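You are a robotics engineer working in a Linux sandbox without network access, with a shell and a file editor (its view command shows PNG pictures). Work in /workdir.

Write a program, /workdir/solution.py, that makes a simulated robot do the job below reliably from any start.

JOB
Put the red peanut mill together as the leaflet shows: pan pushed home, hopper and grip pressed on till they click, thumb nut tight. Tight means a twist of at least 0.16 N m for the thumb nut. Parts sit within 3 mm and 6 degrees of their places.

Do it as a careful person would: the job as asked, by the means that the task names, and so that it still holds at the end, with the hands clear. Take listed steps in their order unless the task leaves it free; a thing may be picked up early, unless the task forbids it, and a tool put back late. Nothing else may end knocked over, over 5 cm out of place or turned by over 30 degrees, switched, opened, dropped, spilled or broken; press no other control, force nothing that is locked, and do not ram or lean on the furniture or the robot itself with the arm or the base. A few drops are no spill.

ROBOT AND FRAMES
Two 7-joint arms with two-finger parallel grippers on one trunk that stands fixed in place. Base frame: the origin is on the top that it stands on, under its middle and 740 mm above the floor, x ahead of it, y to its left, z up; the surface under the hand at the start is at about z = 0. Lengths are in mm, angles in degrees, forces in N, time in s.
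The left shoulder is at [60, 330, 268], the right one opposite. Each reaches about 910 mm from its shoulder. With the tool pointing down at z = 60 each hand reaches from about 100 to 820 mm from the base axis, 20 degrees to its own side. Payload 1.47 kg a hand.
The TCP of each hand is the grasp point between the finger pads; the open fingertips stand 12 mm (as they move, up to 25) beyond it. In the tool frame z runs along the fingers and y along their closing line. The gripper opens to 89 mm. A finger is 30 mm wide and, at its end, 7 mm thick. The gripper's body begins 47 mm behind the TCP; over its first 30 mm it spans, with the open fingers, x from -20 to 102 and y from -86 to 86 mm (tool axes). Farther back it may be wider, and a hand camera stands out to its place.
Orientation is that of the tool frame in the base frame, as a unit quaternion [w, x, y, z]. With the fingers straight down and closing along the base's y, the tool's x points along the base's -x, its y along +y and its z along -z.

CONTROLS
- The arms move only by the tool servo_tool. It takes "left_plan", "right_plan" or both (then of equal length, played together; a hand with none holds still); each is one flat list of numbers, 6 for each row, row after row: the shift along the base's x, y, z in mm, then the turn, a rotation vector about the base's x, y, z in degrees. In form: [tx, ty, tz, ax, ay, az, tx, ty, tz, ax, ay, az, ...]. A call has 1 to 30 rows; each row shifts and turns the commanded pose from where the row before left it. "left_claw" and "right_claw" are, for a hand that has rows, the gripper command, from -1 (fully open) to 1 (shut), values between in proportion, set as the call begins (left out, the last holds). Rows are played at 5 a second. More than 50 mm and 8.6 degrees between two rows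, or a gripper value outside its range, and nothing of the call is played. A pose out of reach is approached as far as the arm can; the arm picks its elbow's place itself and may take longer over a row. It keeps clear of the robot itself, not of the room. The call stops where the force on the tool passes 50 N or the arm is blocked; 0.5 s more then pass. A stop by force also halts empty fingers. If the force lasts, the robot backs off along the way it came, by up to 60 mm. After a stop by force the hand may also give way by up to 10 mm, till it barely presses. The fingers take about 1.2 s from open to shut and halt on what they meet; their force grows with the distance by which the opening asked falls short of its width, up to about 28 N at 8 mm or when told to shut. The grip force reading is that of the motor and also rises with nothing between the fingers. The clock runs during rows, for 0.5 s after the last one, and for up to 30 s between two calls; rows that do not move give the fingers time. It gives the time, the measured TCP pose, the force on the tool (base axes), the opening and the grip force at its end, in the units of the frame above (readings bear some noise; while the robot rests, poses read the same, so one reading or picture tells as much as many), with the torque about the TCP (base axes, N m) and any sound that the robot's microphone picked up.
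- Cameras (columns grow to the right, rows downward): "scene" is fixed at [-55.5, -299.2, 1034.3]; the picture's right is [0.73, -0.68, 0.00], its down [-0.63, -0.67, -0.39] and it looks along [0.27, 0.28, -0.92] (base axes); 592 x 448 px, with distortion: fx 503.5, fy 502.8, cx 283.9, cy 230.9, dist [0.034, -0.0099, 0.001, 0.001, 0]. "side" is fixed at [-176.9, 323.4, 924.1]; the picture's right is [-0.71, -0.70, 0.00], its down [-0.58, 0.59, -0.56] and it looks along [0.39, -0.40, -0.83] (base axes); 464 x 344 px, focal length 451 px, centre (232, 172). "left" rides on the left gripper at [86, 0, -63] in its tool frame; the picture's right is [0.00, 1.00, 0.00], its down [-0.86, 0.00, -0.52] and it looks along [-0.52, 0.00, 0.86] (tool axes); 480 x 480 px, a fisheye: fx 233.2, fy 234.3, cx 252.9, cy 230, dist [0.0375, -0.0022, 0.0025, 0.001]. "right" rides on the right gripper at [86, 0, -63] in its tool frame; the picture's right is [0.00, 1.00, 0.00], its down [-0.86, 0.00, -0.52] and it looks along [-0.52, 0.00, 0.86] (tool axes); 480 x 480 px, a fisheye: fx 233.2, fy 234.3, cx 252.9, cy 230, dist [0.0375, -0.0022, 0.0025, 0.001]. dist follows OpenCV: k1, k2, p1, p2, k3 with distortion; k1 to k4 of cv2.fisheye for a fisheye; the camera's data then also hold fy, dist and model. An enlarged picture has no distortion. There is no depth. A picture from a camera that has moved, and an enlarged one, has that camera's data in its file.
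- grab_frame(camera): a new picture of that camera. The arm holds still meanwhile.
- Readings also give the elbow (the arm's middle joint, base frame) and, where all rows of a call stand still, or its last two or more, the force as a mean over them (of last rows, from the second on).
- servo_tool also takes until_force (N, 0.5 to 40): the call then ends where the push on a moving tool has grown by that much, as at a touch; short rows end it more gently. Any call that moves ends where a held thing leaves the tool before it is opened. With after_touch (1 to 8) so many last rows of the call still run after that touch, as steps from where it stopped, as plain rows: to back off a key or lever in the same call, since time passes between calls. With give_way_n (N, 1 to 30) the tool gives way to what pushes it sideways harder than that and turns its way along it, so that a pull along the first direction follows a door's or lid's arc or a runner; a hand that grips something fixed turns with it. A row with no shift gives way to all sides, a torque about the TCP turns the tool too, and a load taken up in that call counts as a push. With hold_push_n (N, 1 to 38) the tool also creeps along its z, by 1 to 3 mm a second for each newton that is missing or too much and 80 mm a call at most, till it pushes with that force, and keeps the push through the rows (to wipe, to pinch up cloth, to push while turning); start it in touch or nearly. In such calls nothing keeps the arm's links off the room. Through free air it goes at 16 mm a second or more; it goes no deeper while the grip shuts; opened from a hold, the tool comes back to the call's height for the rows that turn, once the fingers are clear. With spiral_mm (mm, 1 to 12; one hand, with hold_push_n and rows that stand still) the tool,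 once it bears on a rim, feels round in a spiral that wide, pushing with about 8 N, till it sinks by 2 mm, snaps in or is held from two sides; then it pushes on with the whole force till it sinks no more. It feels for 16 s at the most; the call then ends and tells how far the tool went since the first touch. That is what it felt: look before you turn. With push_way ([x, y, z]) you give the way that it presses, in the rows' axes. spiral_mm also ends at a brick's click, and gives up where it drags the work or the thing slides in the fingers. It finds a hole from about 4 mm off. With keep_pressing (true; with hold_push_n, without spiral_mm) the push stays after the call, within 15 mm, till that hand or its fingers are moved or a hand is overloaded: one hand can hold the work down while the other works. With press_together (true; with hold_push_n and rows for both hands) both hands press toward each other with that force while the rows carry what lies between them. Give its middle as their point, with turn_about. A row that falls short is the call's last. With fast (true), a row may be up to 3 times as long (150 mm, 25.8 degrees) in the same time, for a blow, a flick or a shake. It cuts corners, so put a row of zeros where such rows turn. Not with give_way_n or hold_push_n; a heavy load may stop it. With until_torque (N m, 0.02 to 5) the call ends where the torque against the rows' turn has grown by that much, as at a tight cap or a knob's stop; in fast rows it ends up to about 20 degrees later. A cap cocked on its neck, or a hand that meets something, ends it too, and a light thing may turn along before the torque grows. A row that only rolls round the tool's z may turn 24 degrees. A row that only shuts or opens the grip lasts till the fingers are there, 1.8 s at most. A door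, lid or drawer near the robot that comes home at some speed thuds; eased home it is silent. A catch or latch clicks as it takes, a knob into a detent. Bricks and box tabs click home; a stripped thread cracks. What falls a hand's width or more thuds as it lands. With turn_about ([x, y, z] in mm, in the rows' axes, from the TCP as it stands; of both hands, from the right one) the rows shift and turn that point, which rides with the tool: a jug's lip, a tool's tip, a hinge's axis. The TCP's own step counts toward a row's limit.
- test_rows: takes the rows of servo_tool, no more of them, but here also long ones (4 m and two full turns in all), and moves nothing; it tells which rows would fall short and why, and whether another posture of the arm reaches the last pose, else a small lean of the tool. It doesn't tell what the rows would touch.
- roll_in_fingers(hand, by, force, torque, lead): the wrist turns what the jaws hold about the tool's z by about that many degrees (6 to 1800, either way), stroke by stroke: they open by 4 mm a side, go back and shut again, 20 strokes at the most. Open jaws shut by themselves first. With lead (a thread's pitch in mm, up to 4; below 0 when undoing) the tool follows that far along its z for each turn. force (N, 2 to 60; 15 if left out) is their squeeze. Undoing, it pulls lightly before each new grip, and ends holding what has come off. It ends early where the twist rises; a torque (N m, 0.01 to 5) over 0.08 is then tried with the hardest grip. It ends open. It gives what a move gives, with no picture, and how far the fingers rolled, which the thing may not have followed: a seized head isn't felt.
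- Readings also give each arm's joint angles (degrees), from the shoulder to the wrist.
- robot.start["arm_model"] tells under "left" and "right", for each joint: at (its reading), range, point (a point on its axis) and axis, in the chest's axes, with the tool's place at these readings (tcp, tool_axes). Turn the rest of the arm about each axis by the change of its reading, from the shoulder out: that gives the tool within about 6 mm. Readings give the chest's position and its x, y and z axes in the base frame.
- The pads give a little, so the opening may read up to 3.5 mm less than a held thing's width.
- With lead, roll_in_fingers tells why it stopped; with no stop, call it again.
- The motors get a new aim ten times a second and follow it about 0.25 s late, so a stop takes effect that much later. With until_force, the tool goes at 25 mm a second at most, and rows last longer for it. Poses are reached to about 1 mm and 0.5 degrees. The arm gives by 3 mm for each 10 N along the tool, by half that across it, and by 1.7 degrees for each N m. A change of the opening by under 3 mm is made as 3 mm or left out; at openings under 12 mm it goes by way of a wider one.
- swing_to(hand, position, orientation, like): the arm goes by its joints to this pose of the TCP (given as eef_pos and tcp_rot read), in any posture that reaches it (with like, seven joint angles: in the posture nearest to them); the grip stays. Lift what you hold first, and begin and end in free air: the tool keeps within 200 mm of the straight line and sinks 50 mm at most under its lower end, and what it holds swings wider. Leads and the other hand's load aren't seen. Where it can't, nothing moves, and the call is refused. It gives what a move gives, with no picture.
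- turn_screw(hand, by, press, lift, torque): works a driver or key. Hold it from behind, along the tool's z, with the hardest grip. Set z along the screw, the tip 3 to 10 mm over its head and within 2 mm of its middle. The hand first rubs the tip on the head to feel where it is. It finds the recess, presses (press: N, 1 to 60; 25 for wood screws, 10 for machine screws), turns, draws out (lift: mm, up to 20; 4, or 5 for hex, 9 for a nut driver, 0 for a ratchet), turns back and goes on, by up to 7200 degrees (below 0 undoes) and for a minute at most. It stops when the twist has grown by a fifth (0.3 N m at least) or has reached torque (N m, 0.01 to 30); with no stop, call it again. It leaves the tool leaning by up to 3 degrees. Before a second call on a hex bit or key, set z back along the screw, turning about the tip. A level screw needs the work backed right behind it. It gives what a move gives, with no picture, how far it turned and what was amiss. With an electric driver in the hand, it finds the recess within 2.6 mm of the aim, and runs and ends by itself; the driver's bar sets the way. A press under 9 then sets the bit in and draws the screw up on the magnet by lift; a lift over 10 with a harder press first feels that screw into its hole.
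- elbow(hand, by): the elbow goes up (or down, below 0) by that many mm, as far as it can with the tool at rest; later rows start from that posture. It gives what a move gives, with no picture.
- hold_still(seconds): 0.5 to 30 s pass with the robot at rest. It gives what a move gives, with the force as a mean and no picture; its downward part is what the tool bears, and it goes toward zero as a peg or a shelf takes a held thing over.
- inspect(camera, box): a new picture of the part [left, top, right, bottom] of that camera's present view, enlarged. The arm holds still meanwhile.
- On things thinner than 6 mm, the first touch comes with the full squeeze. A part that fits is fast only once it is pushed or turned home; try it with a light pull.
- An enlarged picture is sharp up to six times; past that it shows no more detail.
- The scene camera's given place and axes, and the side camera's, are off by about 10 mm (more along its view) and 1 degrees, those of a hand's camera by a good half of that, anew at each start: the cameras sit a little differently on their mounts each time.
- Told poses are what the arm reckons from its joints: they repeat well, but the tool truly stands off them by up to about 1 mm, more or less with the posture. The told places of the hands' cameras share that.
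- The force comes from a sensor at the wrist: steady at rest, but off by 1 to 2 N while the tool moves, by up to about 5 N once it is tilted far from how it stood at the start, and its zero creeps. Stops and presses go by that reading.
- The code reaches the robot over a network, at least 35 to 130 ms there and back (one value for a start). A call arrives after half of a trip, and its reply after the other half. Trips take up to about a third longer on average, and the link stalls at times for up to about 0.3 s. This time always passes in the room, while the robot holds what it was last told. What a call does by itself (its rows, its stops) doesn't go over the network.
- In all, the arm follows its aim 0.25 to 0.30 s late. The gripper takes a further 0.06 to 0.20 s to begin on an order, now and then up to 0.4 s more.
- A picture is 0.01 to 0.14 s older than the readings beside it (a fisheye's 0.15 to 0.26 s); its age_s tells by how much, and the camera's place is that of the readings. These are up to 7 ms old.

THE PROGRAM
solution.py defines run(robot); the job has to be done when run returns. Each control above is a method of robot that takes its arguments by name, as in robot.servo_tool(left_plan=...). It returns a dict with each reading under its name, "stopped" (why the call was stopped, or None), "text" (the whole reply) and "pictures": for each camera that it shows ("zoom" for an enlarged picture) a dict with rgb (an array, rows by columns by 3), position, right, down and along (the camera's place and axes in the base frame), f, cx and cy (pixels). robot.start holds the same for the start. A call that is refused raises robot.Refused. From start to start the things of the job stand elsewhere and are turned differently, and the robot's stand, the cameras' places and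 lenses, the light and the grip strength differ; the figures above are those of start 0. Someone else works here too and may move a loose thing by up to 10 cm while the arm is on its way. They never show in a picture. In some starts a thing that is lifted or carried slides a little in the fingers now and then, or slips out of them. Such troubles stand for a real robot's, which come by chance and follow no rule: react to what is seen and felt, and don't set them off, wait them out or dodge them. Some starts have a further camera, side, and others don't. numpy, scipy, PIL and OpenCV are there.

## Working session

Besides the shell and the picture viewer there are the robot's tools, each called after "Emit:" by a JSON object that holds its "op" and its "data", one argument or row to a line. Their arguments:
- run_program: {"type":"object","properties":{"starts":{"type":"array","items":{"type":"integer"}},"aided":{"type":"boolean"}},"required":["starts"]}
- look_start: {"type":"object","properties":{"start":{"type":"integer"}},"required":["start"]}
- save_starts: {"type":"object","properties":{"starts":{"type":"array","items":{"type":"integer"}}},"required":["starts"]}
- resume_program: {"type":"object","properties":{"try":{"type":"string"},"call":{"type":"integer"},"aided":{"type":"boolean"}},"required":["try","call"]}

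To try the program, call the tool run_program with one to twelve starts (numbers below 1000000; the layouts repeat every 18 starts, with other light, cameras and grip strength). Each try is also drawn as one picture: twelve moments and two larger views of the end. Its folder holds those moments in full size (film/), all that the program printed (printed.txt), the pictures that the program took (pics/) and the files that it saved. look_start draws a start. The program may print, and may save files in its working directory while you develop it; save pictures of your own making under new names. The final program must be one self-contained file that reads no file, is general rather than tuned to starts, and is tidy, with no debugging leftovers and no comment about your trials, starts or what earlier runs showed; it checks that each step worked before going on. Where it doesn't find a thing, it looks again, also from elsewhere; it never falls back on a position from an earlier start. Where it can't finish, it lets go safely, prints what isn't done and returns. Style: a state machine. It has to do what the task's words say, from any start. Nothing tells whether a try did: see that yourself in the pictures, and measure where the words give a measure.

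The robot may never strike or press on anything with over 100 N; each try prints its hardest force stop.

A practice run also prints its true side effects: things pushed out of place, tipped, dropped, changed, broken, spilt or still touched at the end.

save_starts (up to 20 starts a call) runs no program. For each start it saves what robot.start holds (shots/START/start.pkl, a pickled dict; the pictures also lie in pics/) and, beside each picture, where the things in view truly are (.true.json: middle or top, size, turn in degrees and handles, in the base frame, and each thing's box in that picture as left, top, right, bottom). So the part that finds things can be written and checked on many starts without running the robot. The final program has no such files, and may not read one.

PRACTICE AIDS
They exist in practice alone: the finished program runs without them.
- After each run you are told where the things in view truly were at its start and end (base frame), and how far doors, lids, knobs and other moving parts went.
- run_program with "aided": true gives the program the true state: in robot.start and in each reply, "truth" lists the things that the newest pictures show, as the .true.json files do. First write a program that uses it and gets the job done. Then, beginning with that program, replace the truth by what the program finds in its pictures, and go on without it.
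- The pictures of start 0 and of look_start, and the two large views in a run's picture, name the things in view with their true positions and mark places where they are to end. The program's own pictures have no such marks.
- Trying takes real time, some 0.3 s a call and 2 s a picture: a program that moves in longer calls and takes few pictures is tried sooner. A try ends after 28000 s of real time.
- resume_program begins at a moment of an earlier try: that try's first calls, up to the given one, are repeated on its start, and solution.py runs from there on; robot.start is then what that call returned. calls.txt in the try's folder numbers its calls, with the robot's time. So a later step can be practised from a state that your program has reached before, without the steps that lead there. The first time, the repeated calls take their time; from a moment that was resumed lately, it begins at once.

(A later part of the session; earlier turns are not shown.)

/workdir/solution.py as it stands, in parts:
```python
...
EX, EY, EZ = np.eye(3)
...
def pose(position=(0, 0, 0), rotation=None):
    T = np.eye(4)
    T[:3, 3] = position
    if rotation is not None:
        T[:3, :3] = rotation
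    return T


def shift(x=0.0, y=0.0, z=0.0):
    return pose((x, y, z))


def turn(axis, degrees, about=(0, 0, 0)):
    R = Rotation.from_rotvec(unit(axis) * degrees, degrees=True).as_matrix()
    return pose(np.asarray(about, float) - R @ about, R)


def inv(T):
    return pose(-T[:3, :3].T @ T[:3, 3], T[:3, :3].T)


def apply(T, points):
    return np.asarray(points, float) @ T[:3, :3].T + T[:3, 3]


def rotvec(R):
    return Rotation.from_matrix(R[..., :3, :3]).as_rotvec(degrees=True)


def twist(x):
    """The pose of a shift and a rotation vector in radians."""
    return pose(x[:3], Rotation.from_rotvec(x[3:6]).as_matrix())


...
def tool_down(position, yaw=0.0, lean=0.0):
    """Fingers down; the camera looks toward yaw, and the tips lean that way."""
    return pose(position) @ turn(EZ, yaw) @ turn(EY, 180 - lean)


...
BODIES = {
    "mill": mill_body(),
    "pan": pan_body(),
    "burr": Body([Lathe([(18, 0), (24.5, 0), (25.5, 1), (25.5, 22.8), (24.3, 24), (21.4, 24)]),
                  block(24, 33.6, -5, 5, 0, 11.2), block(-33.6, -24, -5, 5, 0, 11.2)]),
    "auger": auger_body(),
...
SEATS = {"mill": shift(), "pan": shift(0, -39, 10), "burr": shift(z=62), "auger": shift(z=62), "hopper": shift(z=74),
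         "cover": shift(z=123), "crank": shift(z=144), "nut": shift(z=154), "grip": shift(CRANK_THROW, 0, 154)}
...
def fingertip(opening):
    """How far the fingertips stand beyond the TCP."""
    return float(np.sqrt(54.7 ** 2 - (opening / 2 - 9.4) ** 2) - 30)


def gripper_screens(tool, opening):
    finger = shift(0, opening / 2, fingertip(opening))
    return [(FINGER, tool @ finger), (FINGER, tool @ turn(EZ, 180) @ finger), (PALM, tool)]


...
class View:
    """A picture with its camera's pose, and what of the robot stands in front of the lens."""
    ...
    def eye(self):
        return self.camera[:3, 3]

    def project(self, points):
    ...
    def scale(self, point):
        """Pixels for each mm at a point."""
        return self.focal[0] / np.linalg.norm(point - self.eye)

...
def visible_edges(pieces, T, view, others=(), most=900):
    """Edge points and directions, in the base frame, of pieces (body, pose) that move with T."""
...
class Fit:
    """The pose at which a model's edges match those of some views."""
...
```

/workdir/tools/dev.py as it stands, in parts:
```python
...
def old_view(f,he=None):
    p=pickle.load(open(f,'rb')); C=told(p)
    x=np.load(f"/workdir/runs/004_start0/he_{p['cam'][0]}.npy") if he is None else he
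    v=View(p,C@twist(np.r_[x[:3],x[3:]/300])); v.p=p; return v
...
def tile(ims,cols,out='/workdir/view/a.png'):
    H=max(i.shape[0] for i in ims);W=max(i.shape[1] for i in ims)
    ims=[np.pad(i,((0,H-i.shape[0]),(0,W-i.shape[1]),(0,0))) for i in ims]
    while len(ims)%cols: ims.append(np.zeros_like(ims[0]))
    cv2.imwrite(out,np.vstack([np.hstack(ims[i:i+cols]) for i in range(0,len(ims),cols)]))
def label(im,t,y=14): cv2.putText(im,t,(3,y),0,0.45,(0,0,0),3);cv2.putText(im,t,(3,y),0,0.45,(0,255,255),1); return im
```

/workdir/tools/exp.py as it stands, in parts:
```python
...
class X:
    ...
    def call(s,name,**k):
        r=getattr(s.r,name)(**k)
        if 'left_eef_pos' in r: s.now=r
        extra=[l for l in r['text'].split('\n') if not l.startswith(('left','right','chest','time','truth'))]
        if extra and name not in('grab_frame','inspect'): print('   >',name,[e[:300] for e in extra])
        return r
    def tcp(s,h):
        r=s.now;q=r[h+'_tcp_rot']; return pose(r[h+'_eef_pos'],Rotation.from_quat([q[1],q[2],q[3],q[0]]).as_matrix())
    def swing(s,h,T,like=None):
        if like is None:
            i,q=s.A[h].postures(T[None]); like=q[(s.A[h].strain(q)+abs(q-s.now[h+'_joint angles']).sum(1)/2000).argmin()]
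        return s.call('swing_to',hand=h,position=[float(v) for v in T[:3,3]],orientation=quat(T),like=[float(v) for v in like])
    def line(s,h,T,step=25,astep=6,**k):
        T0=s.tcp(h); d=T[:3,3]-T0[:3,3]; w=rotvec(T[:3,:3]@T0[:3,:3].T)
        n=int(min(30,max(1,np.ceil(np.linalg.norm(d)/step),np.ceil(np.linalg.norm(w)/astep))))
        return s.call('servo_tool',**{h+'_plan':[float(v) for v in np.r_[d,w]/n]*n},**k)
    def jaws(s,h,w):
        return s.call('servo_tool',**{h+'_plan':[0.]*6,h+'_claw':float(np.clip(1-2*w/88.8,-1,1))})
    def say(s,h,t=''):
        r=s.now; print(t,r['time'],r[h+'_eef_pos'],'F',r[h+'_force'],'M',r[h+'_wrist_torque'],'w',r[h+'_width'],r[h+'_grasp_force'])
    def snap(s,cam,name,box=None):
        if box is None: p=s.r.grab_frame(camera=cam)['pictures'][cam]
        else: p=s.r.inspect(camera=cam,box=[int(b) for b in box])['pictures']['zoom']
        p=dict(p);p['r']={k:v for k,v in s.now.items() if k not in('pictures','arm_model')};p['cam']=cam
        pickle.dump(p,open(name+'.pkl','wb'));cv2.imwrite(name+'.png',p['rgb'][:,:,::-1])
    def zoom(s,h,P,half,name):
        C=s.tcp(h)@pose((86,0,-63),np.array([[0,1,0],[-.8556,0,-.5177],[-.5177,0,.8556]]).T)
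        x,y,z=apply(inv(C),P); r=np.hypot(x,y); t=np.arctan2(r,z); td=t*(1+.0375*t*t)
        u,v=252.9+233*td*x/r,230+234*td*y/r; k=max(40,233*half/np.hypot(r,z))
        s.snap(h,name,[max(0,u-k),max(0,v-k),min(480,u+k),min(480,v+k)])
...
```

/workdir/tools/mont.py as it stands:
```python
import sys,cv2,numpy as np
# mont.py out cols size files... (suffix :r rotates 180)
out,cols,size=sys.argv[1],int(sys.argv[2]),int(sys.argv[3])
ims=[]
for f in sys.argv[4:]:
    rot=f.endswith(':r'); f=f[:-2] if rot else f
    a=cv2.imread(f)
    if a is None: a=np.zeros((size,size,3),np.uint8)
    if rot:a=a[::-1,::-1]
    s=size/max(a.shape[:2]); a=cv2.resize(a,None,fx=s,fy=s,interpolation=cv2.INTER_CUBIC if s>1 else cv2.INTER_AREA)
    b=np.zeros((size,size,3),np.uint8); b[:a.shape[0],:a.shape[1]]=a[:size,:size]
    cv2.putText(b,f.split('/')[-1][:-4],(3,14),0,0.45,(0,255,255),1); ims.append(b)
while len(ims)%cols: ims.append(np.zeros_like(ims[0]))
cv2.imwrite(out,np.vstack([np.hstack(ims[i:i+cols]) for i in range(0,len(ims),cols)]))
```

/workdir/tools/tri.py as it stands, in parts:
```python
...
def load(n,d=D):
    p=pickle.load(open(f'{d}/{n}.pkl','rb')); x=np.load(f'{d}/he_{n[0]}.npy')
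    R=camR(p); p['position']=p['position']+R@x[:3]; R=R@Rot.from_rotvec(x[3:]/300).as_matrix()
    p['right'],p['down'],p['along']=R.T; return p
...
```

View /workdir/view/a.png

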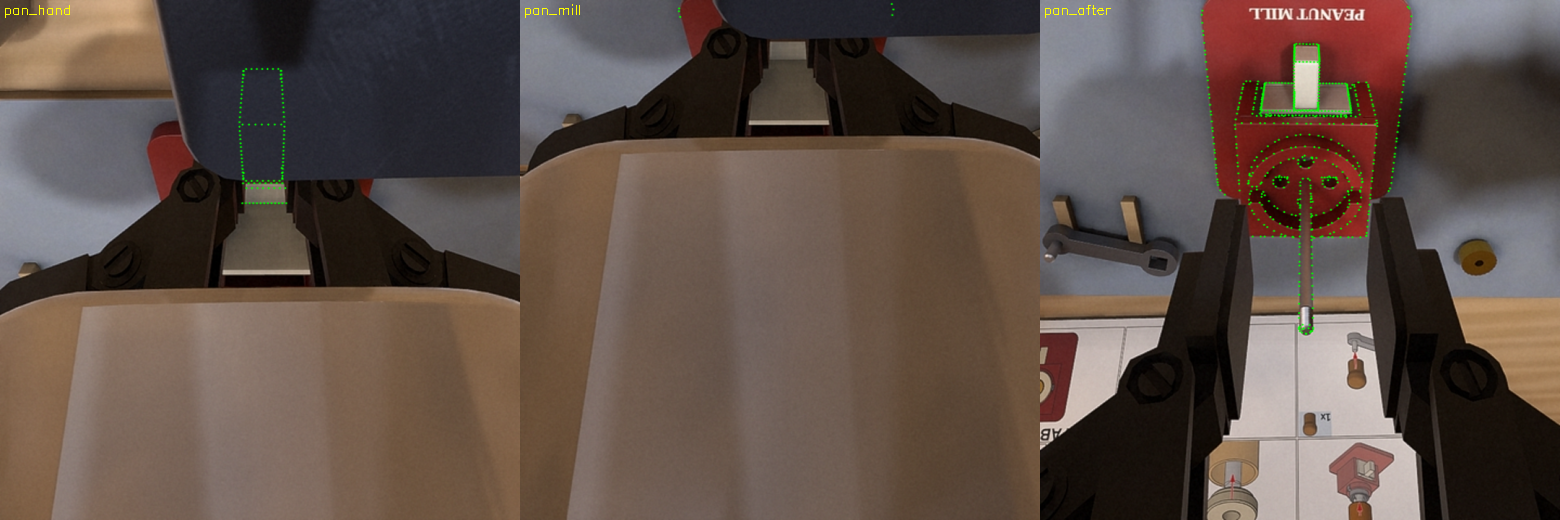

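View /workdir/start0/pics/000_scene.png

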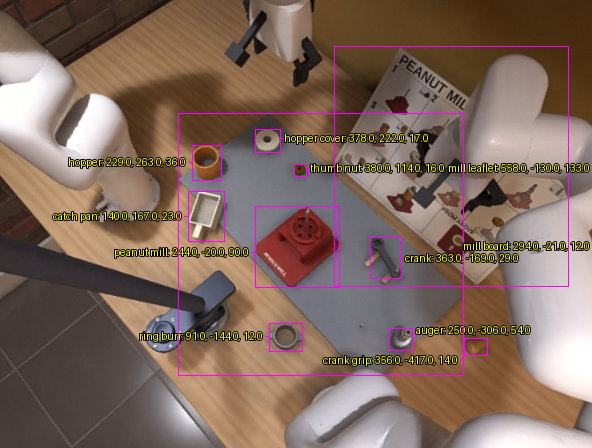

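```bash
cd /workdir; cat > tools/exp2.py <<'EOF'
I4=np.eye(4)
def told(p):
    u,_,v=np.linalg.svd(np.c_[p['right'],p['down'],p['along']]); return pose(p['position'],u@v)
def look(x,h,P,half,name):
    x.zoom(h,P,half,name); p=pickle.load(open(name+'.pkl','rb')); e=np.load(f'/workdir/runs/004_start0/he_{h[0]}.npy')
    return View(p,told(p)@twist(np.r_[e[:3],e[3:]/300]),gripper_screens(x.tcp(h),x.now[h+'_width']))
def save(view,L,name):
    im=cv2.resize(view.rgb[:,:,::-1],None,fx=1.5,fy=1.5,interpolation=cv2.INTER_CUBIC)
    for pieces,T,others in L:
        rows=visible_edges(pieces,T,view,others)
        for u,v in (view.project(rows[:,:3])+.5)*1.5-.5: cv2.circle(im,(int(u*16),int(v*16)),12,(0,255,0),-1,cv2.LINE_AA,4)
    cv2.imwrite(name+'.png',im)
def side(x,name,P,half=100):
    c=pickle.load(open('/workdir/shots/0/start.pkl','rb'))['pictures']['side']
    v=View(c,told(c)); u,w=v.project(np.array(P))[0];k=half*v.scale(np.array(P)); x.snap('side',name,[u-k*1.35,w-k,u+k*1.35,w+k])
def grasp(at,w,az,lean=0,back=0):
    return tool_down(at,az,lean)@shift(back,0,-fingertip(w))
M=pose((264.35,-20.6,8))@turn(EZ,-91.3)
park={'left':tool_down((280,400,280),90),'right':tool_down((280,-400,280),-90)}
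ORDER=['mill','pan','burr','auger','hopper','cover','crank','nut','grip']
def pick(x,n,h,T,w,G,zup=190):
    A=T@G; up=shift(z=zup-A[2,3])@A
    x.swing(h,up); x.jaws(h,min(88,w+20)); x.line(h,shift(z=35)@A); x.line(h,A,until_force=8); x.say(h,n+' at')
    x.jaws(h,0); x.say(h,'shut'); x.line(h,up); x.say(h,'lifted'); return up
def job(x,n,h,T,w,G,spin=0):
    b=BODIES[n]; done=ORDER[:ORDER.index(n)]
    up=pick(x,n,h,T,w,G)
    S=M@SEATS[n]@turn(EZ,spin); way=-EZ
    back={'burr':112,'auger':112,'hopper':100,'cover':52,'crank':30,'nut':20}[n]
    pre=pose(-way*back)@S
    x.line(h,shift(z=110)@up); x.swing(h,shift(z=300-(pre@G)[2,3])@pre@G); x.line(h,pre@G); x.call('hold_still',seconds=0.5)
    held=x.tcp(h)@inv(G); v=look(x,h,apply(held,b.centre),b.radius*1.1+8,n+'_hand')
    F=Fit([(b,I4)],held,[v],(2,2,2,3,3,3)); G2=inv(F.pose)@x.tcp(h); d=G@inv(G2)
    print(' in hand',round(F.score,2),d[:3,3],rotvec(d)); save(v,[([(b,I4)],F.pose,())],n+'_hand')
    v=look(x,h,apply(M,(0,0,90)),110,n+'_mill'); pieces=[(BODIES[k],SEATS[k]) for k in done]
    Fm=Fit(pieces,M,[v],(1.5,1.5,1,.2,.2,1),[(b,F.pose)]); d=inv(M)@Fm.pose; print(' mill',round(Fm.score,2),d[:3,3],rotvec(d))
    save(v,[(pieces,Fm.pose,[(b,F.pose)])],n+'_mill')
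    x.line(h,pose(-way*(back-3))@S@G)
    for d in {'burr':(16,6,0,-2),'auger':(95,30,6,0,-2),'hopper':(16,8,4,0,-2),'cover':(10,4,0,-2),'crank':(12,5,0,-2),'nut':(12,9)}[n]:
        r=x.line(h,pose(-way*d)@S@G,until_force=6); x.say(h,f'{d} {(inv(S)@x.tcp(h)@inv(G))[:3,3]}')
        if r['stopped']: break
    r=x.call('servo_tool',**{h+'_plan':[0.]*30},hold_push_n=25 if n=='hopper' else 10,spiral_mm=3,push_way=[0,0,-1]) if n!='nut' else 0
    x.say(h,f'spiral {(inv(S)@x.tcp(h)@inv(G))[:3,3]}')
    if n=='nut':
        for k in range(3):
            r=x.call('roll_in_fingers',hand=h,by=1800,lead=1.0,torque=0.25,force=20); x.say(h,f'roll {(inv(S)@x.tcp(h)@inv(G))[:3,3]}')
    x.jaws(h,min(88,w+16)); x.line(h,shift(z=300-x.tcp(h)[2,3])@x.tcp(h)); x.swing(h,tool_down(apply(M,(0,-90,230)),0)); x.call('hold_still',seconds=0.5)
    v=look(x,h,apply(M,(0,0,100)),110,n+'_after')
    Fm=Fit(pieces,M,[v],(1.5,1.5,1,.2,.2,1),[(b,S)]); F=Fit([(b,I4)],Fm.pose@SEATS[n]@turn(EZ,spin),[v],(1,1,2,1,1,2),[(k,Fm.pose@a) for k,a in pieces]); d=inv(Fm.pose@SEATS[n]@turn(EZ,spin))@F.pose
    print(' after',round(Fm.score,2),(inv(M)@Fm.pose)[:3,3],round(F.score,2),d[:3,3],rotvec(d)); done.append(n)
    save(v,[([(BODIES[k],SEATS[k]) for k in done],Fm.pose,())],n+'_after')
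    x.swing(h,park[h])
EOF
cat > /tmp/run.py <<'EOF'
def run(robot):
    np.set_printoptions(precision=2,suppress=True)
    x=X(robot); h='right'
    T=pose((91.4,-144.6,0))@turn(EZ,-47.4); G=grasp((0,0,13),51,180)
    for az in (180,0):
        G=grasp((0,0,13),51,az)
        try: up=pick(x,'burr',h,T,51,G); break
        except robot.Refused as e: print(e)
    T=pose((275,-190,8))@turn(EZ,-91.3)
    A=T@G; x.swing(h,shift(z=120)@A); x.line(h,shift(z=10)@A); x.line(h,shift(z=-2)@A,until_force=4); x.jaws(h,70); x.line(h,shift(z=120)@A)
    job(x,'burr','right',T,51,grasp((0,0,21.6),51,0,-35,0)@shift(-8,0,0)@shift(0,0,0) if 0 else tool_down((0,0,13),0,-35)@shift(14,0,-fingertip(51)))
EOF
cat src/*.py tools/exp.py tools/exp2.py /tmp/run.py > solution.py
python - <<'EOF'
exec(open('/workdir/tools/dev.py').read())
G=tool_down((0,0,13),0,-35)@shift(14,0,-fingertip(51))
print(G, apply(G,[(-15,0,fingertip(51)),(15,0,fingertip(51)),(73,0,-63),(28,0,-47)]))
EOF
```

```text
[[-0.82  0.   -0.57  1.31]
 [ 0.    1.    0.    0.  ]
 [ 0.57  0.   -0.82 39.28]
 [ 0.    0.    0.    1.  ]] [[  0.82   0.    12.43]
 [-23.76   0.    29.63]
 [-22.35   0.   132.76]
 [  5.33   0.    93.84]]
```

Emit:
{"op": "resume_program", "data": {
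  "try": "007_start0",
  "call": 26
}}

```text
start 0: the program ran to its end; ended at 100 s after 33 calls; force stops 0; side effects: none; picture: runs/008_start0/film.png
truly, at the start (base frame, mm): peanut mill middle [244.0, -20.0, 90.0], turned -91.0 degrees; catch pan middle [140.0, 167.0, 23.0], turned -60.0 degrees; ring burr middle [91.0, -144.0, 12.0], turned -47.0 degrees; auger middle [250.0, -306.0, 54.0], turned 122.0 degrees; hopper cover middle [378.0, 222.0, 17.0], turned 101.0 degrees; crank middle [363.0, -169.0, 29.0], turned -107.0 degrees; hopper middle [229.0, 263.0, 36.0], turned -175.0 degrees; thumb nut middle [380.0, 114.0, 16.0], turned 69.0 degrees; crank grip middle [356.0, -417.0, 14.0], turned -99.0 degrees; mill leaflet middle [558.0, -130.0, 133.0], turned -89.0 degrees; mill board middle [294.0, -21.0, 12.0], turned -91.0 degrees
truly, at the end (base frame, mm): peanut mill middle [244.0, -20.0, 90.0], turned -91.0 degrees; catch pan middle [247.0, -20.0, 36.0], turned -92.0 degrees; ring burr middle [264.0, -21.0, 88.0], turned -92.0 degrees; auger middle [250.0, -306.0, 54.0], turned 122.0 degrees; hopper cover middle [378.0, 222.0, 17.0], turned 101.0 degrees; crank middle [363.0, -169.0, 29.0], turned -107.0 degrees; hopper middle [229.0, 263.0, 36.0], turned -175.0 degrees; thumb nut middle [380.0, 114.0, 16.0], turned 69.0 degrees; crank grip middle [356.0, -417.0, 14.0], turned -99.0 degrees; mill leaflet middle [558.0, -130.0, 133.0], turned -89.0 degrees
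burr at 49.8 [92.0, -145.2, 35.6] F [-0.1, 0.1, -0.1] M [-0.02, -0.03, 0.01] w 70.8 0.1
shut 51.6 [92.0, -145.1, 35.7] F [0.0, 0.2, 0.2] M [0.0, 0.03, 0.0] w 50.8 27.0
lifted 53.6 [90.9, -144.6, 188.6] F [-0.1, 0.2, -1.8] M [-0.04, -0.01, 0.0] w 50.8 27.7
   > servo_tool ["stopped in row 1 (right hand): the force on the tool changed by as much as was asked; the commanded pose now lies on the row's line, as far along as the tool got"]
burr at 71.4 [275.5, -191.0, 47.7] F [-0.6, 1.0, -0.8] M [-0.03, -0.09, -0.05] w 70.4 0.1
shut 73.3 [275.5, -191.3, 47.6] F [0.1, 0.8, -0.6] M [-0.06, -0.08, -0.03] w 50.8 28.2
lifted 75.2 [274.9, -191.6, 189.5] F [-0.7, 1.0, -2.3] M [-0.06, -0.11, -0.08] w 50.8 27.8
 in hand 0.67 [-1.53 -0.19  0.7 ] [ 0.   -0.1  -0.38]
 mill 0.47 [ 0.56 -0.07  0.21] [ 0.08 -0.12  0.26]
16 [ 0.54 -0.3  16.53] 86.3 [264.2, -22.6, 125.8] F [-0.7, 0.9, -2.4] M [-0.03, -0.11, -0.07] w 50.8 28.1
   > servo_tool ["stopped in row 1 (right hand): the force on the tool changed by as much as was asked; the commanded pose now lies on the row's line, as far along as the tool got"]
6 [-0.98 -0.42 11.83] 87.4 [264.1, -21.2, 121.1] F [-0.1, 1.2, -2.5] M [-0.02, -0.12, -0.05] w 50.8 28.0
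   > servo_tool ['the right tool went since the first touch: [-0.4, -3.0, -5.1]', 'stopped in row 5 (right hand): it sank and bears again, or is held from two sides; the commanded pose is now the measured one']
spiral [ 2.27 -0.39  4.33] 90.9 [263.8, -24.4, 113.6] F [-0.9, 0.6, -0.1] M [-0.02, -0.11, -0.06] w 50.8 27.8
 after 0.52 [ 0.31 -0.1  -0.03] 0.3 [-0.15  1.78  4.97] [-0.47 -0.65 -0.65]
```

```bash
cd /workdir; python tools/mont.py view/a.png 3 620 runs/008_start0/burr_hand.png runs/008_start0/burr_mill.png runs/008_start0/burr_after.png; cat runs/008_start0/calls.txt | tail -n 34 | tr '\n' ';'
```

```text
26 39.1 s swing_to;27 44.1 s swing_to;28 45.3 s servo_tool;29 47.4 s servo_tool;30 49.8 s servo_tool;31 51.6 s servo_tool;32 53.6 s servo_tool;33 56.1 s swing_to;34 57.6 s servo_tool;35 59.0 s servo_tool;36 60.4 s servo_tool;37 62.1 s servo_tool;38 67.1 s swing_to;39 67.8 s servo_tool;40 69.4 s servo_tool;41 71.4 s servo_tool;42 73.3 s servo_tool;43 75.2 s servo_tool;44 76.8 s servo_tool;45 78.3 s swing_to;46 79.7 s servo_tool;47 80.7 s hold_still;48 80.8 s inspect;49 80.9 s inspect;50 81.9 s servo_tool;51 86.3 s servo_tool;52 87.4 s servo_tool;53 90.9 s servo_tool;54 92.1 s servo_tool;55 94.2 s servo_tool;56 96.2 s swing_to;57 97.2 s hold_still;58 97.3 s inspect;59 99.7 s swing_to;
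```

View /workdir/view/a.png

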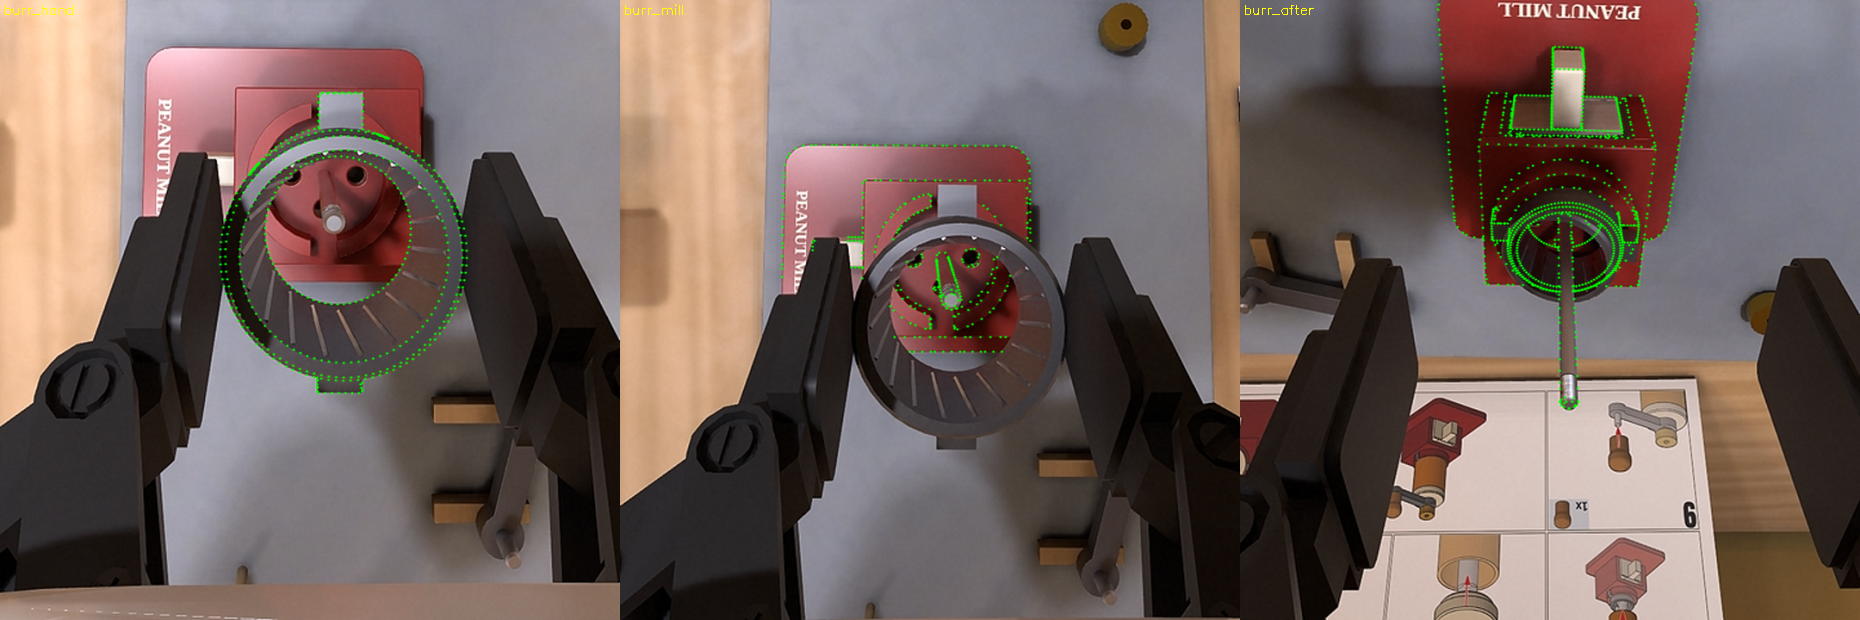

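```bash
cd /workdir; cat > /tmp/run.py <<'EOF'
def run(robot):
    np.set_printoptions(precision=2,suppress=True)
    x=X(robot); h='right'
    P=apply(M,(0,0,75))
    for i,(az,lean,d) in enumerate([(90,25,130),(60,30,130),(120,25,130)]):
        T=tool_down(P,az,lean)@shift(-20,0,-d)
        x.jaws(h,88); x.swing(h,T); x.call('hold_still',seconds=0.5)
        v=look(x,h,P,50,f'v{i}')
        pieces=[(BODIES[k],SEATS[k]) for k in ('mill','pan')]
        save(v,[(pieces,M,[(BODIES['burr'],M@shift(z=68))]),([(BODIES['burr'],I4)],M@shift(z=68),[(BODIES['mill'],M)])],f'w{i}')
EOF
cat src/*.py tools/exp.py tools/exp2.py /tmp/run.py > solution.py; ls runs/004_start0/*.pkl | tr '\n' ' '
```

```text
runs/004_start0/l_cover0.pkl runs/004_start0/l_cover1.pkl runs/004_start0/l_cover2.pkl runs/004_start0/l_full_mill0.pkl runs/004_start0/l_full_mill1.pkl runs/004_start0/l_full_mill2.pkl runs/004_start0/l_full_mill3.pkl runs/004_start0/l_full_mill4.pkl runs/004_start0/l_full_mill5.pkl runs/004_start0/l_full_mill6.pkl runs/004_start0/l_full_mill7.pkl runs/004_start0/l_full_mill8.pkl runs/004_start0/l_hopper0.pkl runs/004_start0/l_hopper1.pkl runs/004_start0/l_hopper2.pkl runs/004_start0/l_mill0.pkl runs/004_start0/l_mill1.pkl runs/004_start0/l_mill2.pkl runs/004_start0/l_mill3.pkl runs/004_start0/l_mill4.pkl runs/004_start0/l_mill5.pkl runs/004_start0/l_mill6.pkl runs/004_start0/l_mill7.pkl runs/004_start0/l_mill8.pkl runs/004_start0/l_nut0.pkl runs/004_start0/l_nut1.pkl runs/004_start0/l_nut2.pkl runs/004_start0/l_pan0.pkl runs/004_start0/l_pan1.pkl runs/004_start0/l_pan2.pkl runs/004_start0/l_pan3.pkl runs/004_start0/r_auger0.pkl runs/004_start0/r_auger1.pkl runs/004_start0/r_auger2.pkl runs/004_start0/r_auger3.pkl runs/004_start0/r_burr0.pkl runs/004_start0/r_burr1.pkl runs/004_start0/r_burr2.pkl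 runs/004_start0/r_burr3.pkl runs/004_start0/r_crank0.pkl runs/004_start0/r_crank1.pkl runs/004_start0/r_crank2.pkl runs/004_start0/r_crank3.pkl runs/004_start0/r_full_mill0.pkl runs/004_start0/r_full_mill1.pkl runs/004_start0/r_full_mill2.pkl runs/004_start0/r_full_mill3.pkl runs/004_start0/r_full_mill4.pkl runs/004_start0/r_full_mill5.pkl runs/004_start0/r_full_mill6.pkl runs/004_start0/r_full_mill7.pkl runs/004_start0/r_full_mill8.pkl runs/004_start0/r_full_mill9.pkl runs/004_start0/r_grip0.pkl runs/004_start0/r_grip1.pkl runs/004_start0/r_grip2.pkl runs/004_start0/r_grip3.pkl runs/004_start0/r_mill0.pkl runs/004_start0/r_mill1.pkl runs/004_start0/r_mill2.pkl runs/004_start0/r_mill3.pkl runs/004_start0/r_mill4.pkl runs/004_start0/r_mill5.pkl runs/004_start0/r_mill6.pkl runs/004_start0/r_mill7.pkl runs/004_start0/r_mill8.pkl runs/004_start0/r_mill9.pkl 
```

Emit:
{"op": "resume_program", "data": {
  "try": "008_start0",
  "call": 59
}}

```text
start 0: the program ran to its end; ended at 115 s after 12 calls; force stops 0; side effects: none; picture: runs/009_start0/film.png
truly, at the start (base frame, mm): peanut mill middle [244.0, -20.0, 90.0], turned -91.0 degrees; catch pan middle [140.0, 167.0, 23.0], turned -60.0 degrees; ring burr middle [91.0, -144.0, 12.0], turned -47.0 degrees; auger middle [250.0, -306.0, 54.0], turned 122.0 degrees; hopper cover middle [378.0, 222.0, 17.0], turned 101.0 degrees; crank middle [363.0, -169.0, 29.0], turned -107.0 degrees; hopper middle [229.0, 263.0, 36.0], turned -175.0 degrees; thumb nut middle [380.0, 114.0, 16.0], turned 69.0 degrees; crank grip middle [356.0, -417.0, 14.0], turned -99.0 degrees; mill leaflet middle [558.0, -130.0, 133.0], turned -89.0 degrees; mill board middle [294.0, -21.0, 12.0], turned -91.0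 degrees
truly, at the end (base frame, mm): peanut mill middle [244.0, -20.0, 90.0], turned -91.0 degrees; catch pan middle [247.0, -20.0, 36.0], turned -92.0 degrees; ring burr middle [264.0, -21.0, 88.0], turned -92.0 degrees; auger middle [250.0, -306.0, 54.0], turned 122.0 degrees; hopper cover middle [378.0, 222.0, 17.0], turned 101.0 degrees; crank middle [363.0, -169.0, 29.0], turned -107.0 degrees; hopper middle [229.0, 263.0, 36.0], turned -175.0 degrees; thumb nut middle [380.0, 114.0, 16.0], turned 69.0 degrees; crank grip middle [356.0, -417.0, 14.0], turned -99.0 degrees; mill board middle [294.0, -21.0, 12.0], turned -91.0 degrees; mill leaflet middle [558.0, -130.0, 133.0], turned -89.0 degrees
```

```bash
cd /workdir; R=runs/009_start0; python tools/mont.py view/a.png 3 560 $R/v0.png:r $R/v1.png:r $R/v2.png:r $R/w0.png:r $R/w1.png:r $R/w2.png:r
```

```text
(no output)
```

View /workdir/view/a.png

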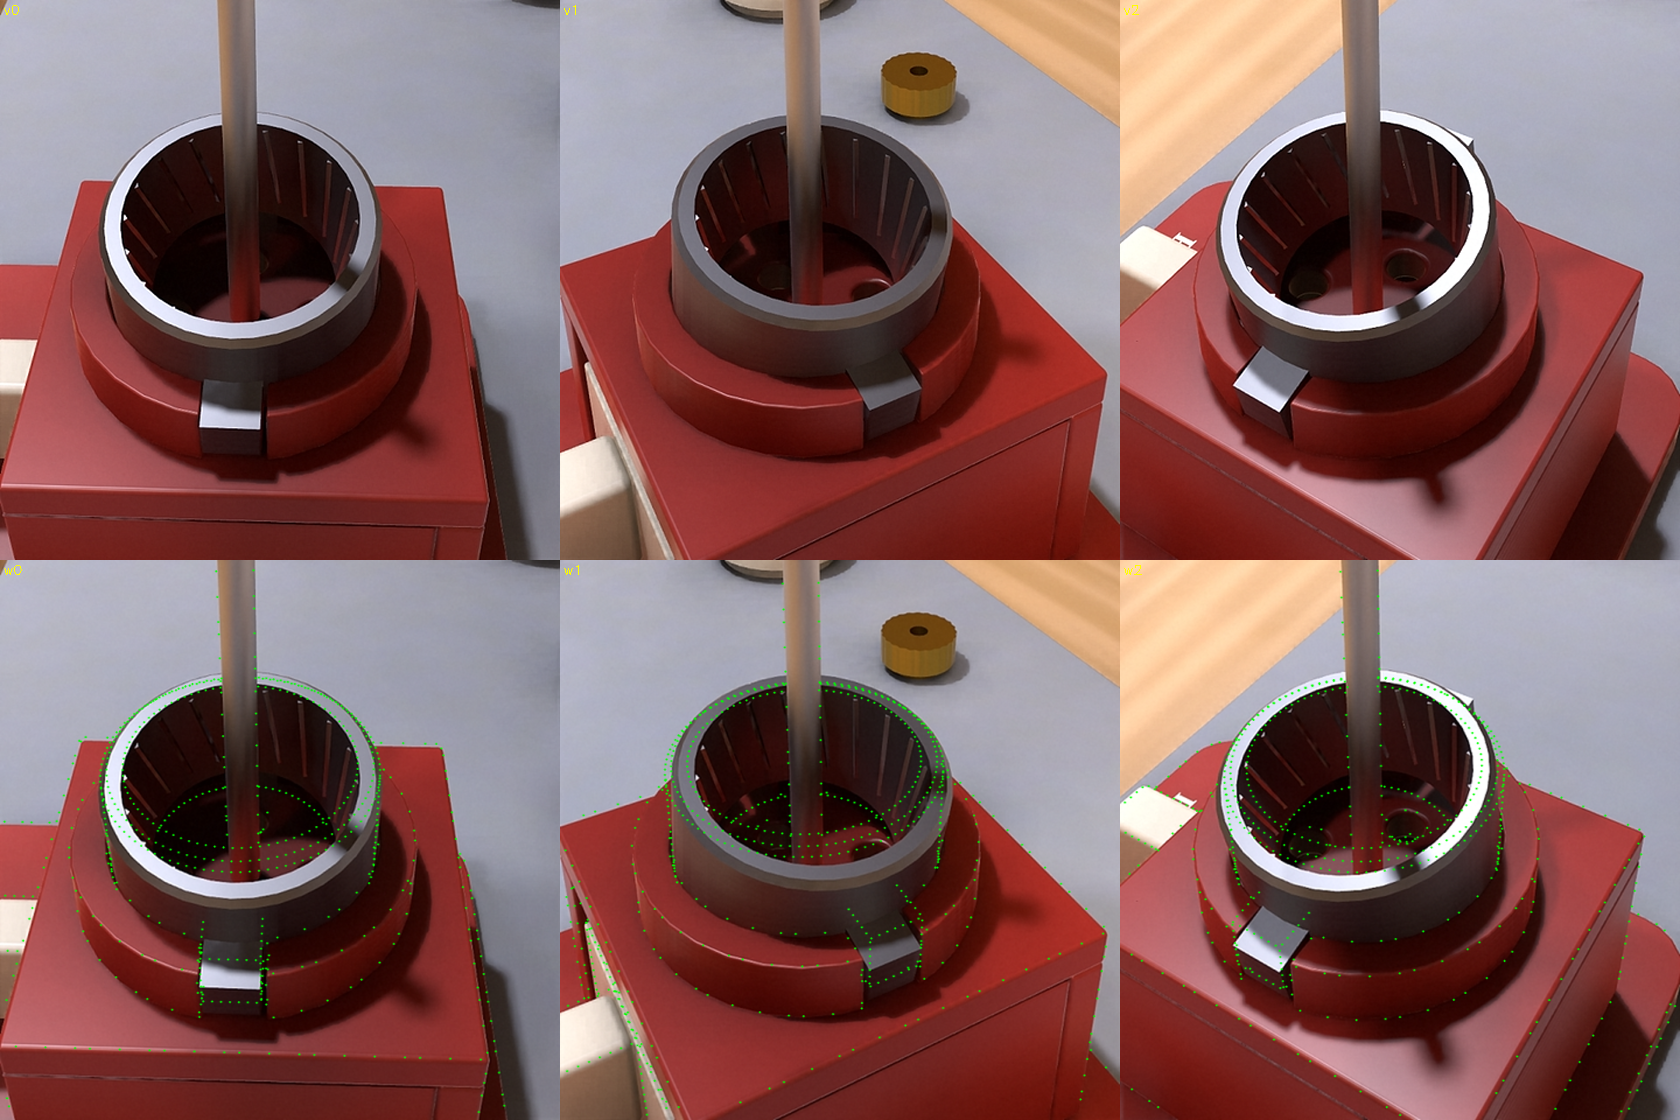

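```bash
cd /workdir; cat > /tmp/t.py <<'EOF'
exec(open('/workdir/tools/dev.py').read())
M=pose((264.35,-20.6,8))@turn(EZ,-91.3)
ims=[]
def crop(v,P,half,size=420):
    u,w=v.project(P)[0];k=half*v.scale(P);s=size/2/k
    A=np.array([[s,0,size/2-s*u],[0,s,size/2-s*w]]); im=cv2.warpAffine((255*(v.rgb[:,:,::-1]/255.)**.7).astype(np.uint8),A,(size,size),flags=cv2.INTER_CUBIC); return im[::-1,::-1].copy()
for f in ['r_mill1','r_mill3','r_mill5','r_mill7','l_mill2','l_mill4','l_mill6','l_mill8']:
    v=old_view(f'runs/004_start0/{f}.pkl'); ims.append(label(crop(v,apply(M,(0,0,68)),45),f))
for f in ['r_burr0','r_burr1','r_burr2','r_burr3']:
    v=old_view(f'runs/004_start0/{f}.pkl'); ims.append(label(crop(v,np.array([91.4,-144.6,12]),45),f))
tile(ims,4)
EOF
python /tmp/t.py
```

```text
(no output)
```

View /workdir/view/a.png

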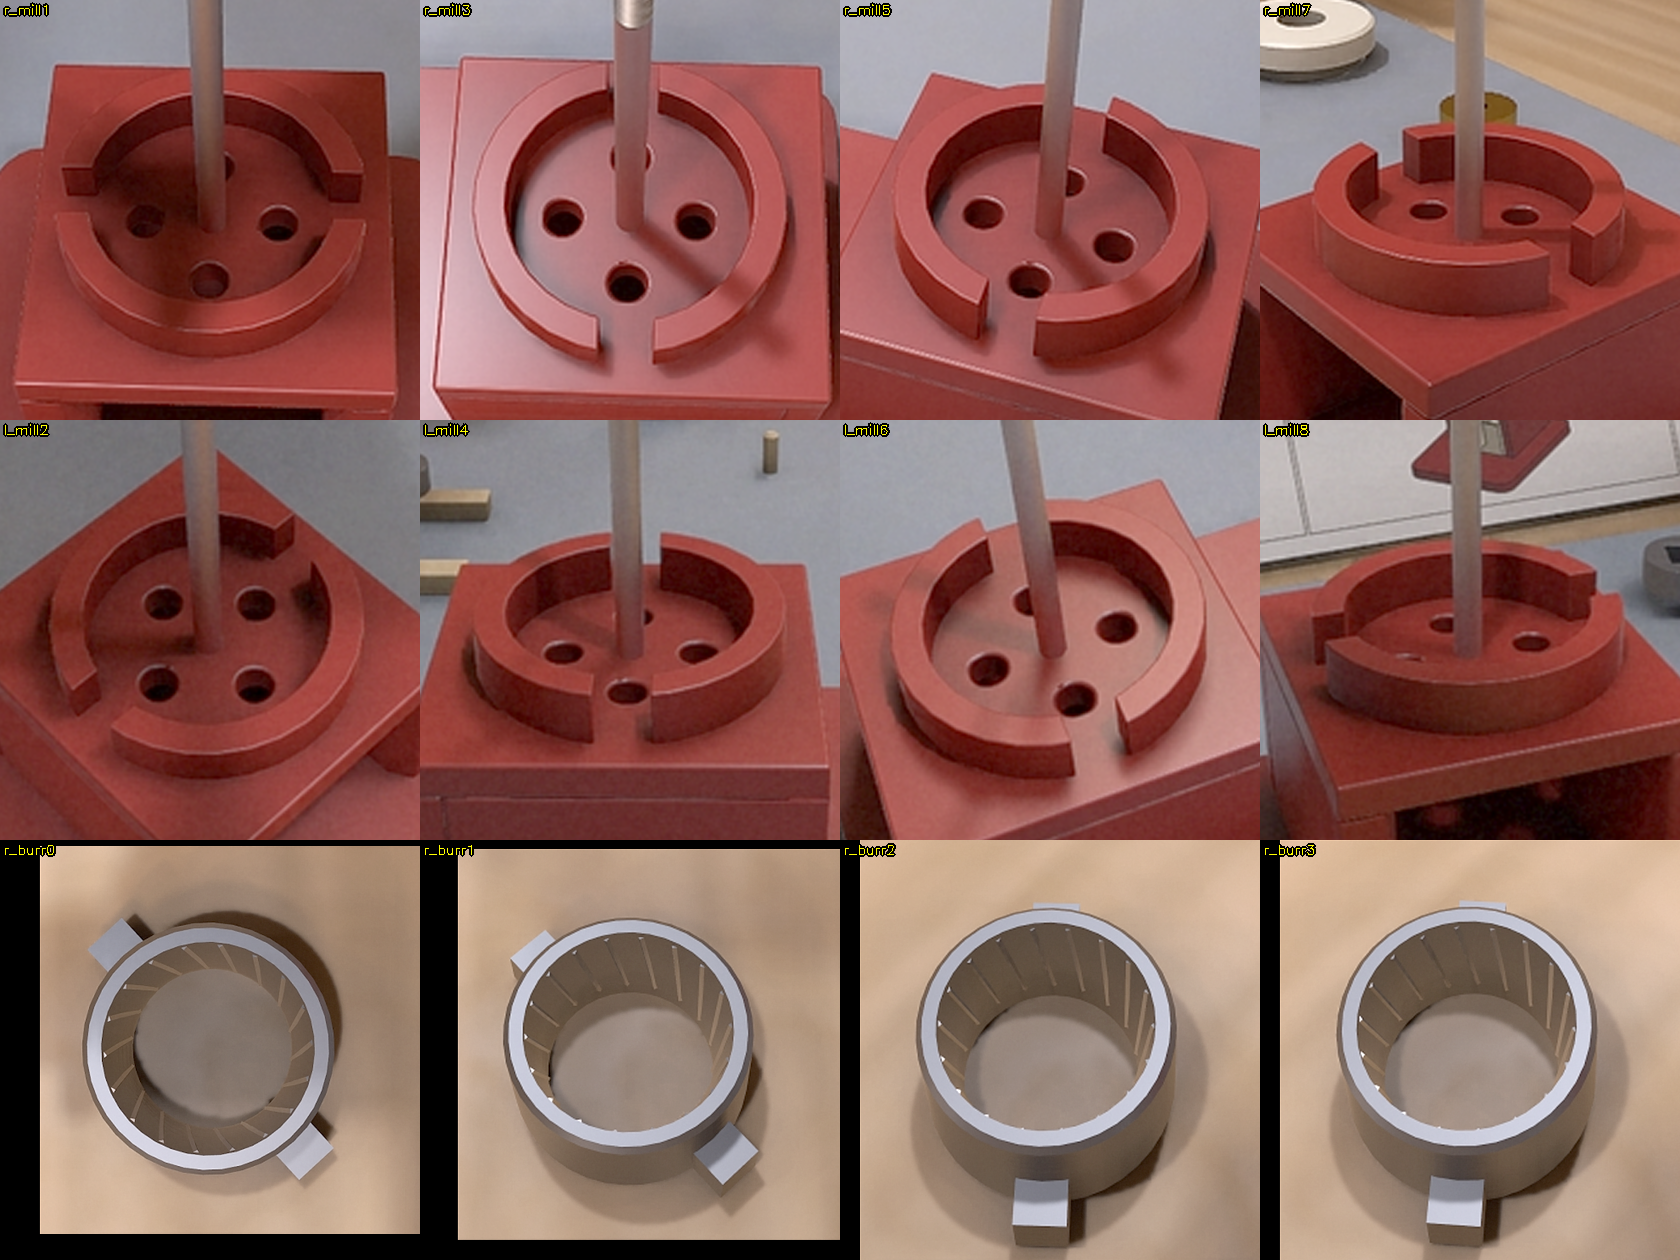

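```bash
cd /workdir
python - <<'EOF'
exec(open('/workdir/tools/dev.py').read())
st=pickle.load(open('/workdir/shots/0/start.pkl','rb'))
for k,v in st['arm_model']['right'].items(): print(k,np.array(v))
print({k:(v if k!='rgb' else v.shape) for k,v in st['pictures']['right'].items()})
for n in range(18):
    s=pickle.load(open(f'/workdir/shots/{n}/start.pkl','rb'))
    print(n,s['chest position'],np.array(s['arm_model']['right']['point'][0]),list(s['pictures']),s['pictures']['scene']['position'],s['left_eef_pos'],s['right_eef_pos'],round(s['pictures']['left']['f']))
EOF
python tools/mont.py view/a.png 4 480 shots/{1,3,5,7,9,12,14,16}/pics/000_scene.png
```

```text
at [  81.56  -27.55  -49.94  124.52  -21.5    75.11 -139.19]
range [[-175.  175.]
 [-116.  118.]
 [-175.  175.]
 [  -3.  181.]
 [-175.  175.]
 [ -95.  178.]
 [-175.  175.]]
point [[  60.  -330.     0. ]
 [  60.  -330.     0. ]
 [  40.1 -464.1  259.8]
 [  84.3 -440.3  275.4]
 [ 367.3 -233.3  257. ]
 [ 367.3 -233.3  257. ]
 [ 424.8 -183.6  160. ]]
axis [[ 0.    0.    1.  ]
 [-0.99  0.15  0.  ]
 [-0.07 -0.46  0.89]
 [-0.54  0.77  0.35]
 [ 0.73  0.63 -0.26]
 [-0.65  0.76 -0.  ]
 [ 0.   -0.   -1.  ]]
slides [False False False False False False False]
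tcp [ 424.8 -183.7   10.2]
tool_axes [[-1. -0.  0.]
 [-0.  1. -0.]
 [ 0. -0. -1.]]
{'position': array([ 338.7, -183.9,  341.2]), 'right': array([ 0.,  1., -0.]), 'down': array([0.86, 0.  , 0.52]), 'along': array([ 0.52, -0.  , -0.86]), 'f': 233.2, 'cx': 252.9, 'cy': 230.0, 'fy': 234.3, 'dist': array([ 0.04, -0.  ,  0.  ,  0.  ]), 'model': 'fisheye', 'age_s': 0.227, 'rgb': (480, 480, 3)}
0 [0.1, -0.3, 268.1] [  60. -330.    0.] ['scene', 'right', 'left', 'side'] [ -55.5 -299.2 1034.3] [358.9, 157.0, 354.8] [424.9, -183.7, 278.4] 233
1 [0.2, -0.1, 268.1] [  60. -330.    0.] ['scene', 'right', 'left', 'side'] [  15.5  -73.6 1045.7] [367.7, 282.0, 372.2] [377.4, -105.0, 319.6] 233
2 [0.0, 0.2, 268.0] [  60. -330.    0.] ['scene', 'right', 'left', 'side'] [  49.8  125.9 1006.7] [420.1, 194.3, 297.8] [380.6, -93.1, 298.1] 233
3 [0.0, -0.3, 268.3] [  60. -330.    0.] ['scene', 'right', 'left', 'side'] [-36.3 154.5 969.8] [392.2, 245.8, 348.2] [445.2, -127.2, 270.2] 233
4 [0.0, -0.1, 267.8] [  60. -330.    0.] ['scene', 'right', 'left', 'side'] [-25.5 -17.2 983.7] [391.8, 383.8, 335.2] [525.0, -14.1, 304.1] 233
5 [-0.2, 0.0, 268.0] [  60. -330.    0.] ['scene', 'right', 'left', 'side'] [-21.5 -43.3 999.1] [318.1, 39.3, 372.4] [320.2, -225.2, 368.1] 233
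6 [-0.0, -0.0, 268.0] [  60. -330.    0.] ['scene', 'right', 'left', 'side'] [  63.6 -257.3 1041.3] [384.6, 76.4, 283.5] [398.7, -287.5, 358.2] 233
7 [0.1, -0.1, 267.9] [  60. -330.    0.] ['scene', 'right', 'left', 'side'] [-239.5 -147.5 1327.7] [386.3, 67.1, 337.9] [395.5, -239.9, 318.3] 233
8 [0.0, -0.0, 268.0] [  60. -330.    0.] ['scene', 'right', 'left', 'side'] [-34.9 101.3 990.4] [378.7, 266.5, 325.1] [382.8, -81.6, 368.8] 233
9 [0.1, 0.0, 268.0] [  60. -330.    0.] ['scene', 'right', 'left', 'side'] [ -45.2  -98.1 1032.2] [415.7, 352.6, 303.8] [389.2, -43.0, 293.3] 233
10 [0.2, 0.0, 268.1] [  60. -330.    0.] ['scene', 'right', 'left', 'side'] [ -45.2  -93.4 1039.5] [353.4, 168.7, 338.1] [437.0, -151.7, 273.4] 233
11 [0.1, -0.1, 268.0] [  60. -330.    0.] ['scene', 'right', 'left', 'side'] [  66.1  -29.6 1023.7] [433.9, 161.0, 299.7] [336.2, -200.1, 353.8] 233
12 [-0.0, -0.1, 267.9] [  60. -330.    0.] ['scene', 'right', 'left', 'side'] [  26.7  -48.9 1045. ] [318.8, 34.3, 372.9] [469.6, -466.0, 290.3] 233
13 [0.0, -0.1, 268.0] [  60. -330.    0.] ['scene', 'right', 'left', 'side'] [ 48.3 203.4 962.4] [398.5, 234.0, 269.9] [436.5, -153.0, 296.5] 233
14 [-0.1, -0.2, 268.0] [  60. -330.    0.] ['scene', 'right', 'left', 'side'] [ 100.5 -211.7 1011.8] [444.6, 128.1, 272.3] [353.1, -169.1, 365.3] 233
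15 [-0.2, -0.0, 267.9] [  60. -330.    0.] ['scene', 'right', 'left', 'side'] [  42.7  142.6 1024.1] [412.5, 210.6, 279.0] [381.3, -85.7, 319.4] 233
16 [-0.1, 0.0, 268.1] [  60. -330.    0.] ['scene', 'right', 'left', 'side'] [-132.6  104.1 1026.4] [428.3, 175.1, 299.6] [443.7, -131.5, 289.8] 233
17 [0.0, -0.0, 268.1] [  60. -330.    0.] ['scene', 'right', 'left', 'side'] [-15.9  11.8 999.2] [436.9, 152.2, 285.6] [362.4, -147.4, 359.7] 233
```

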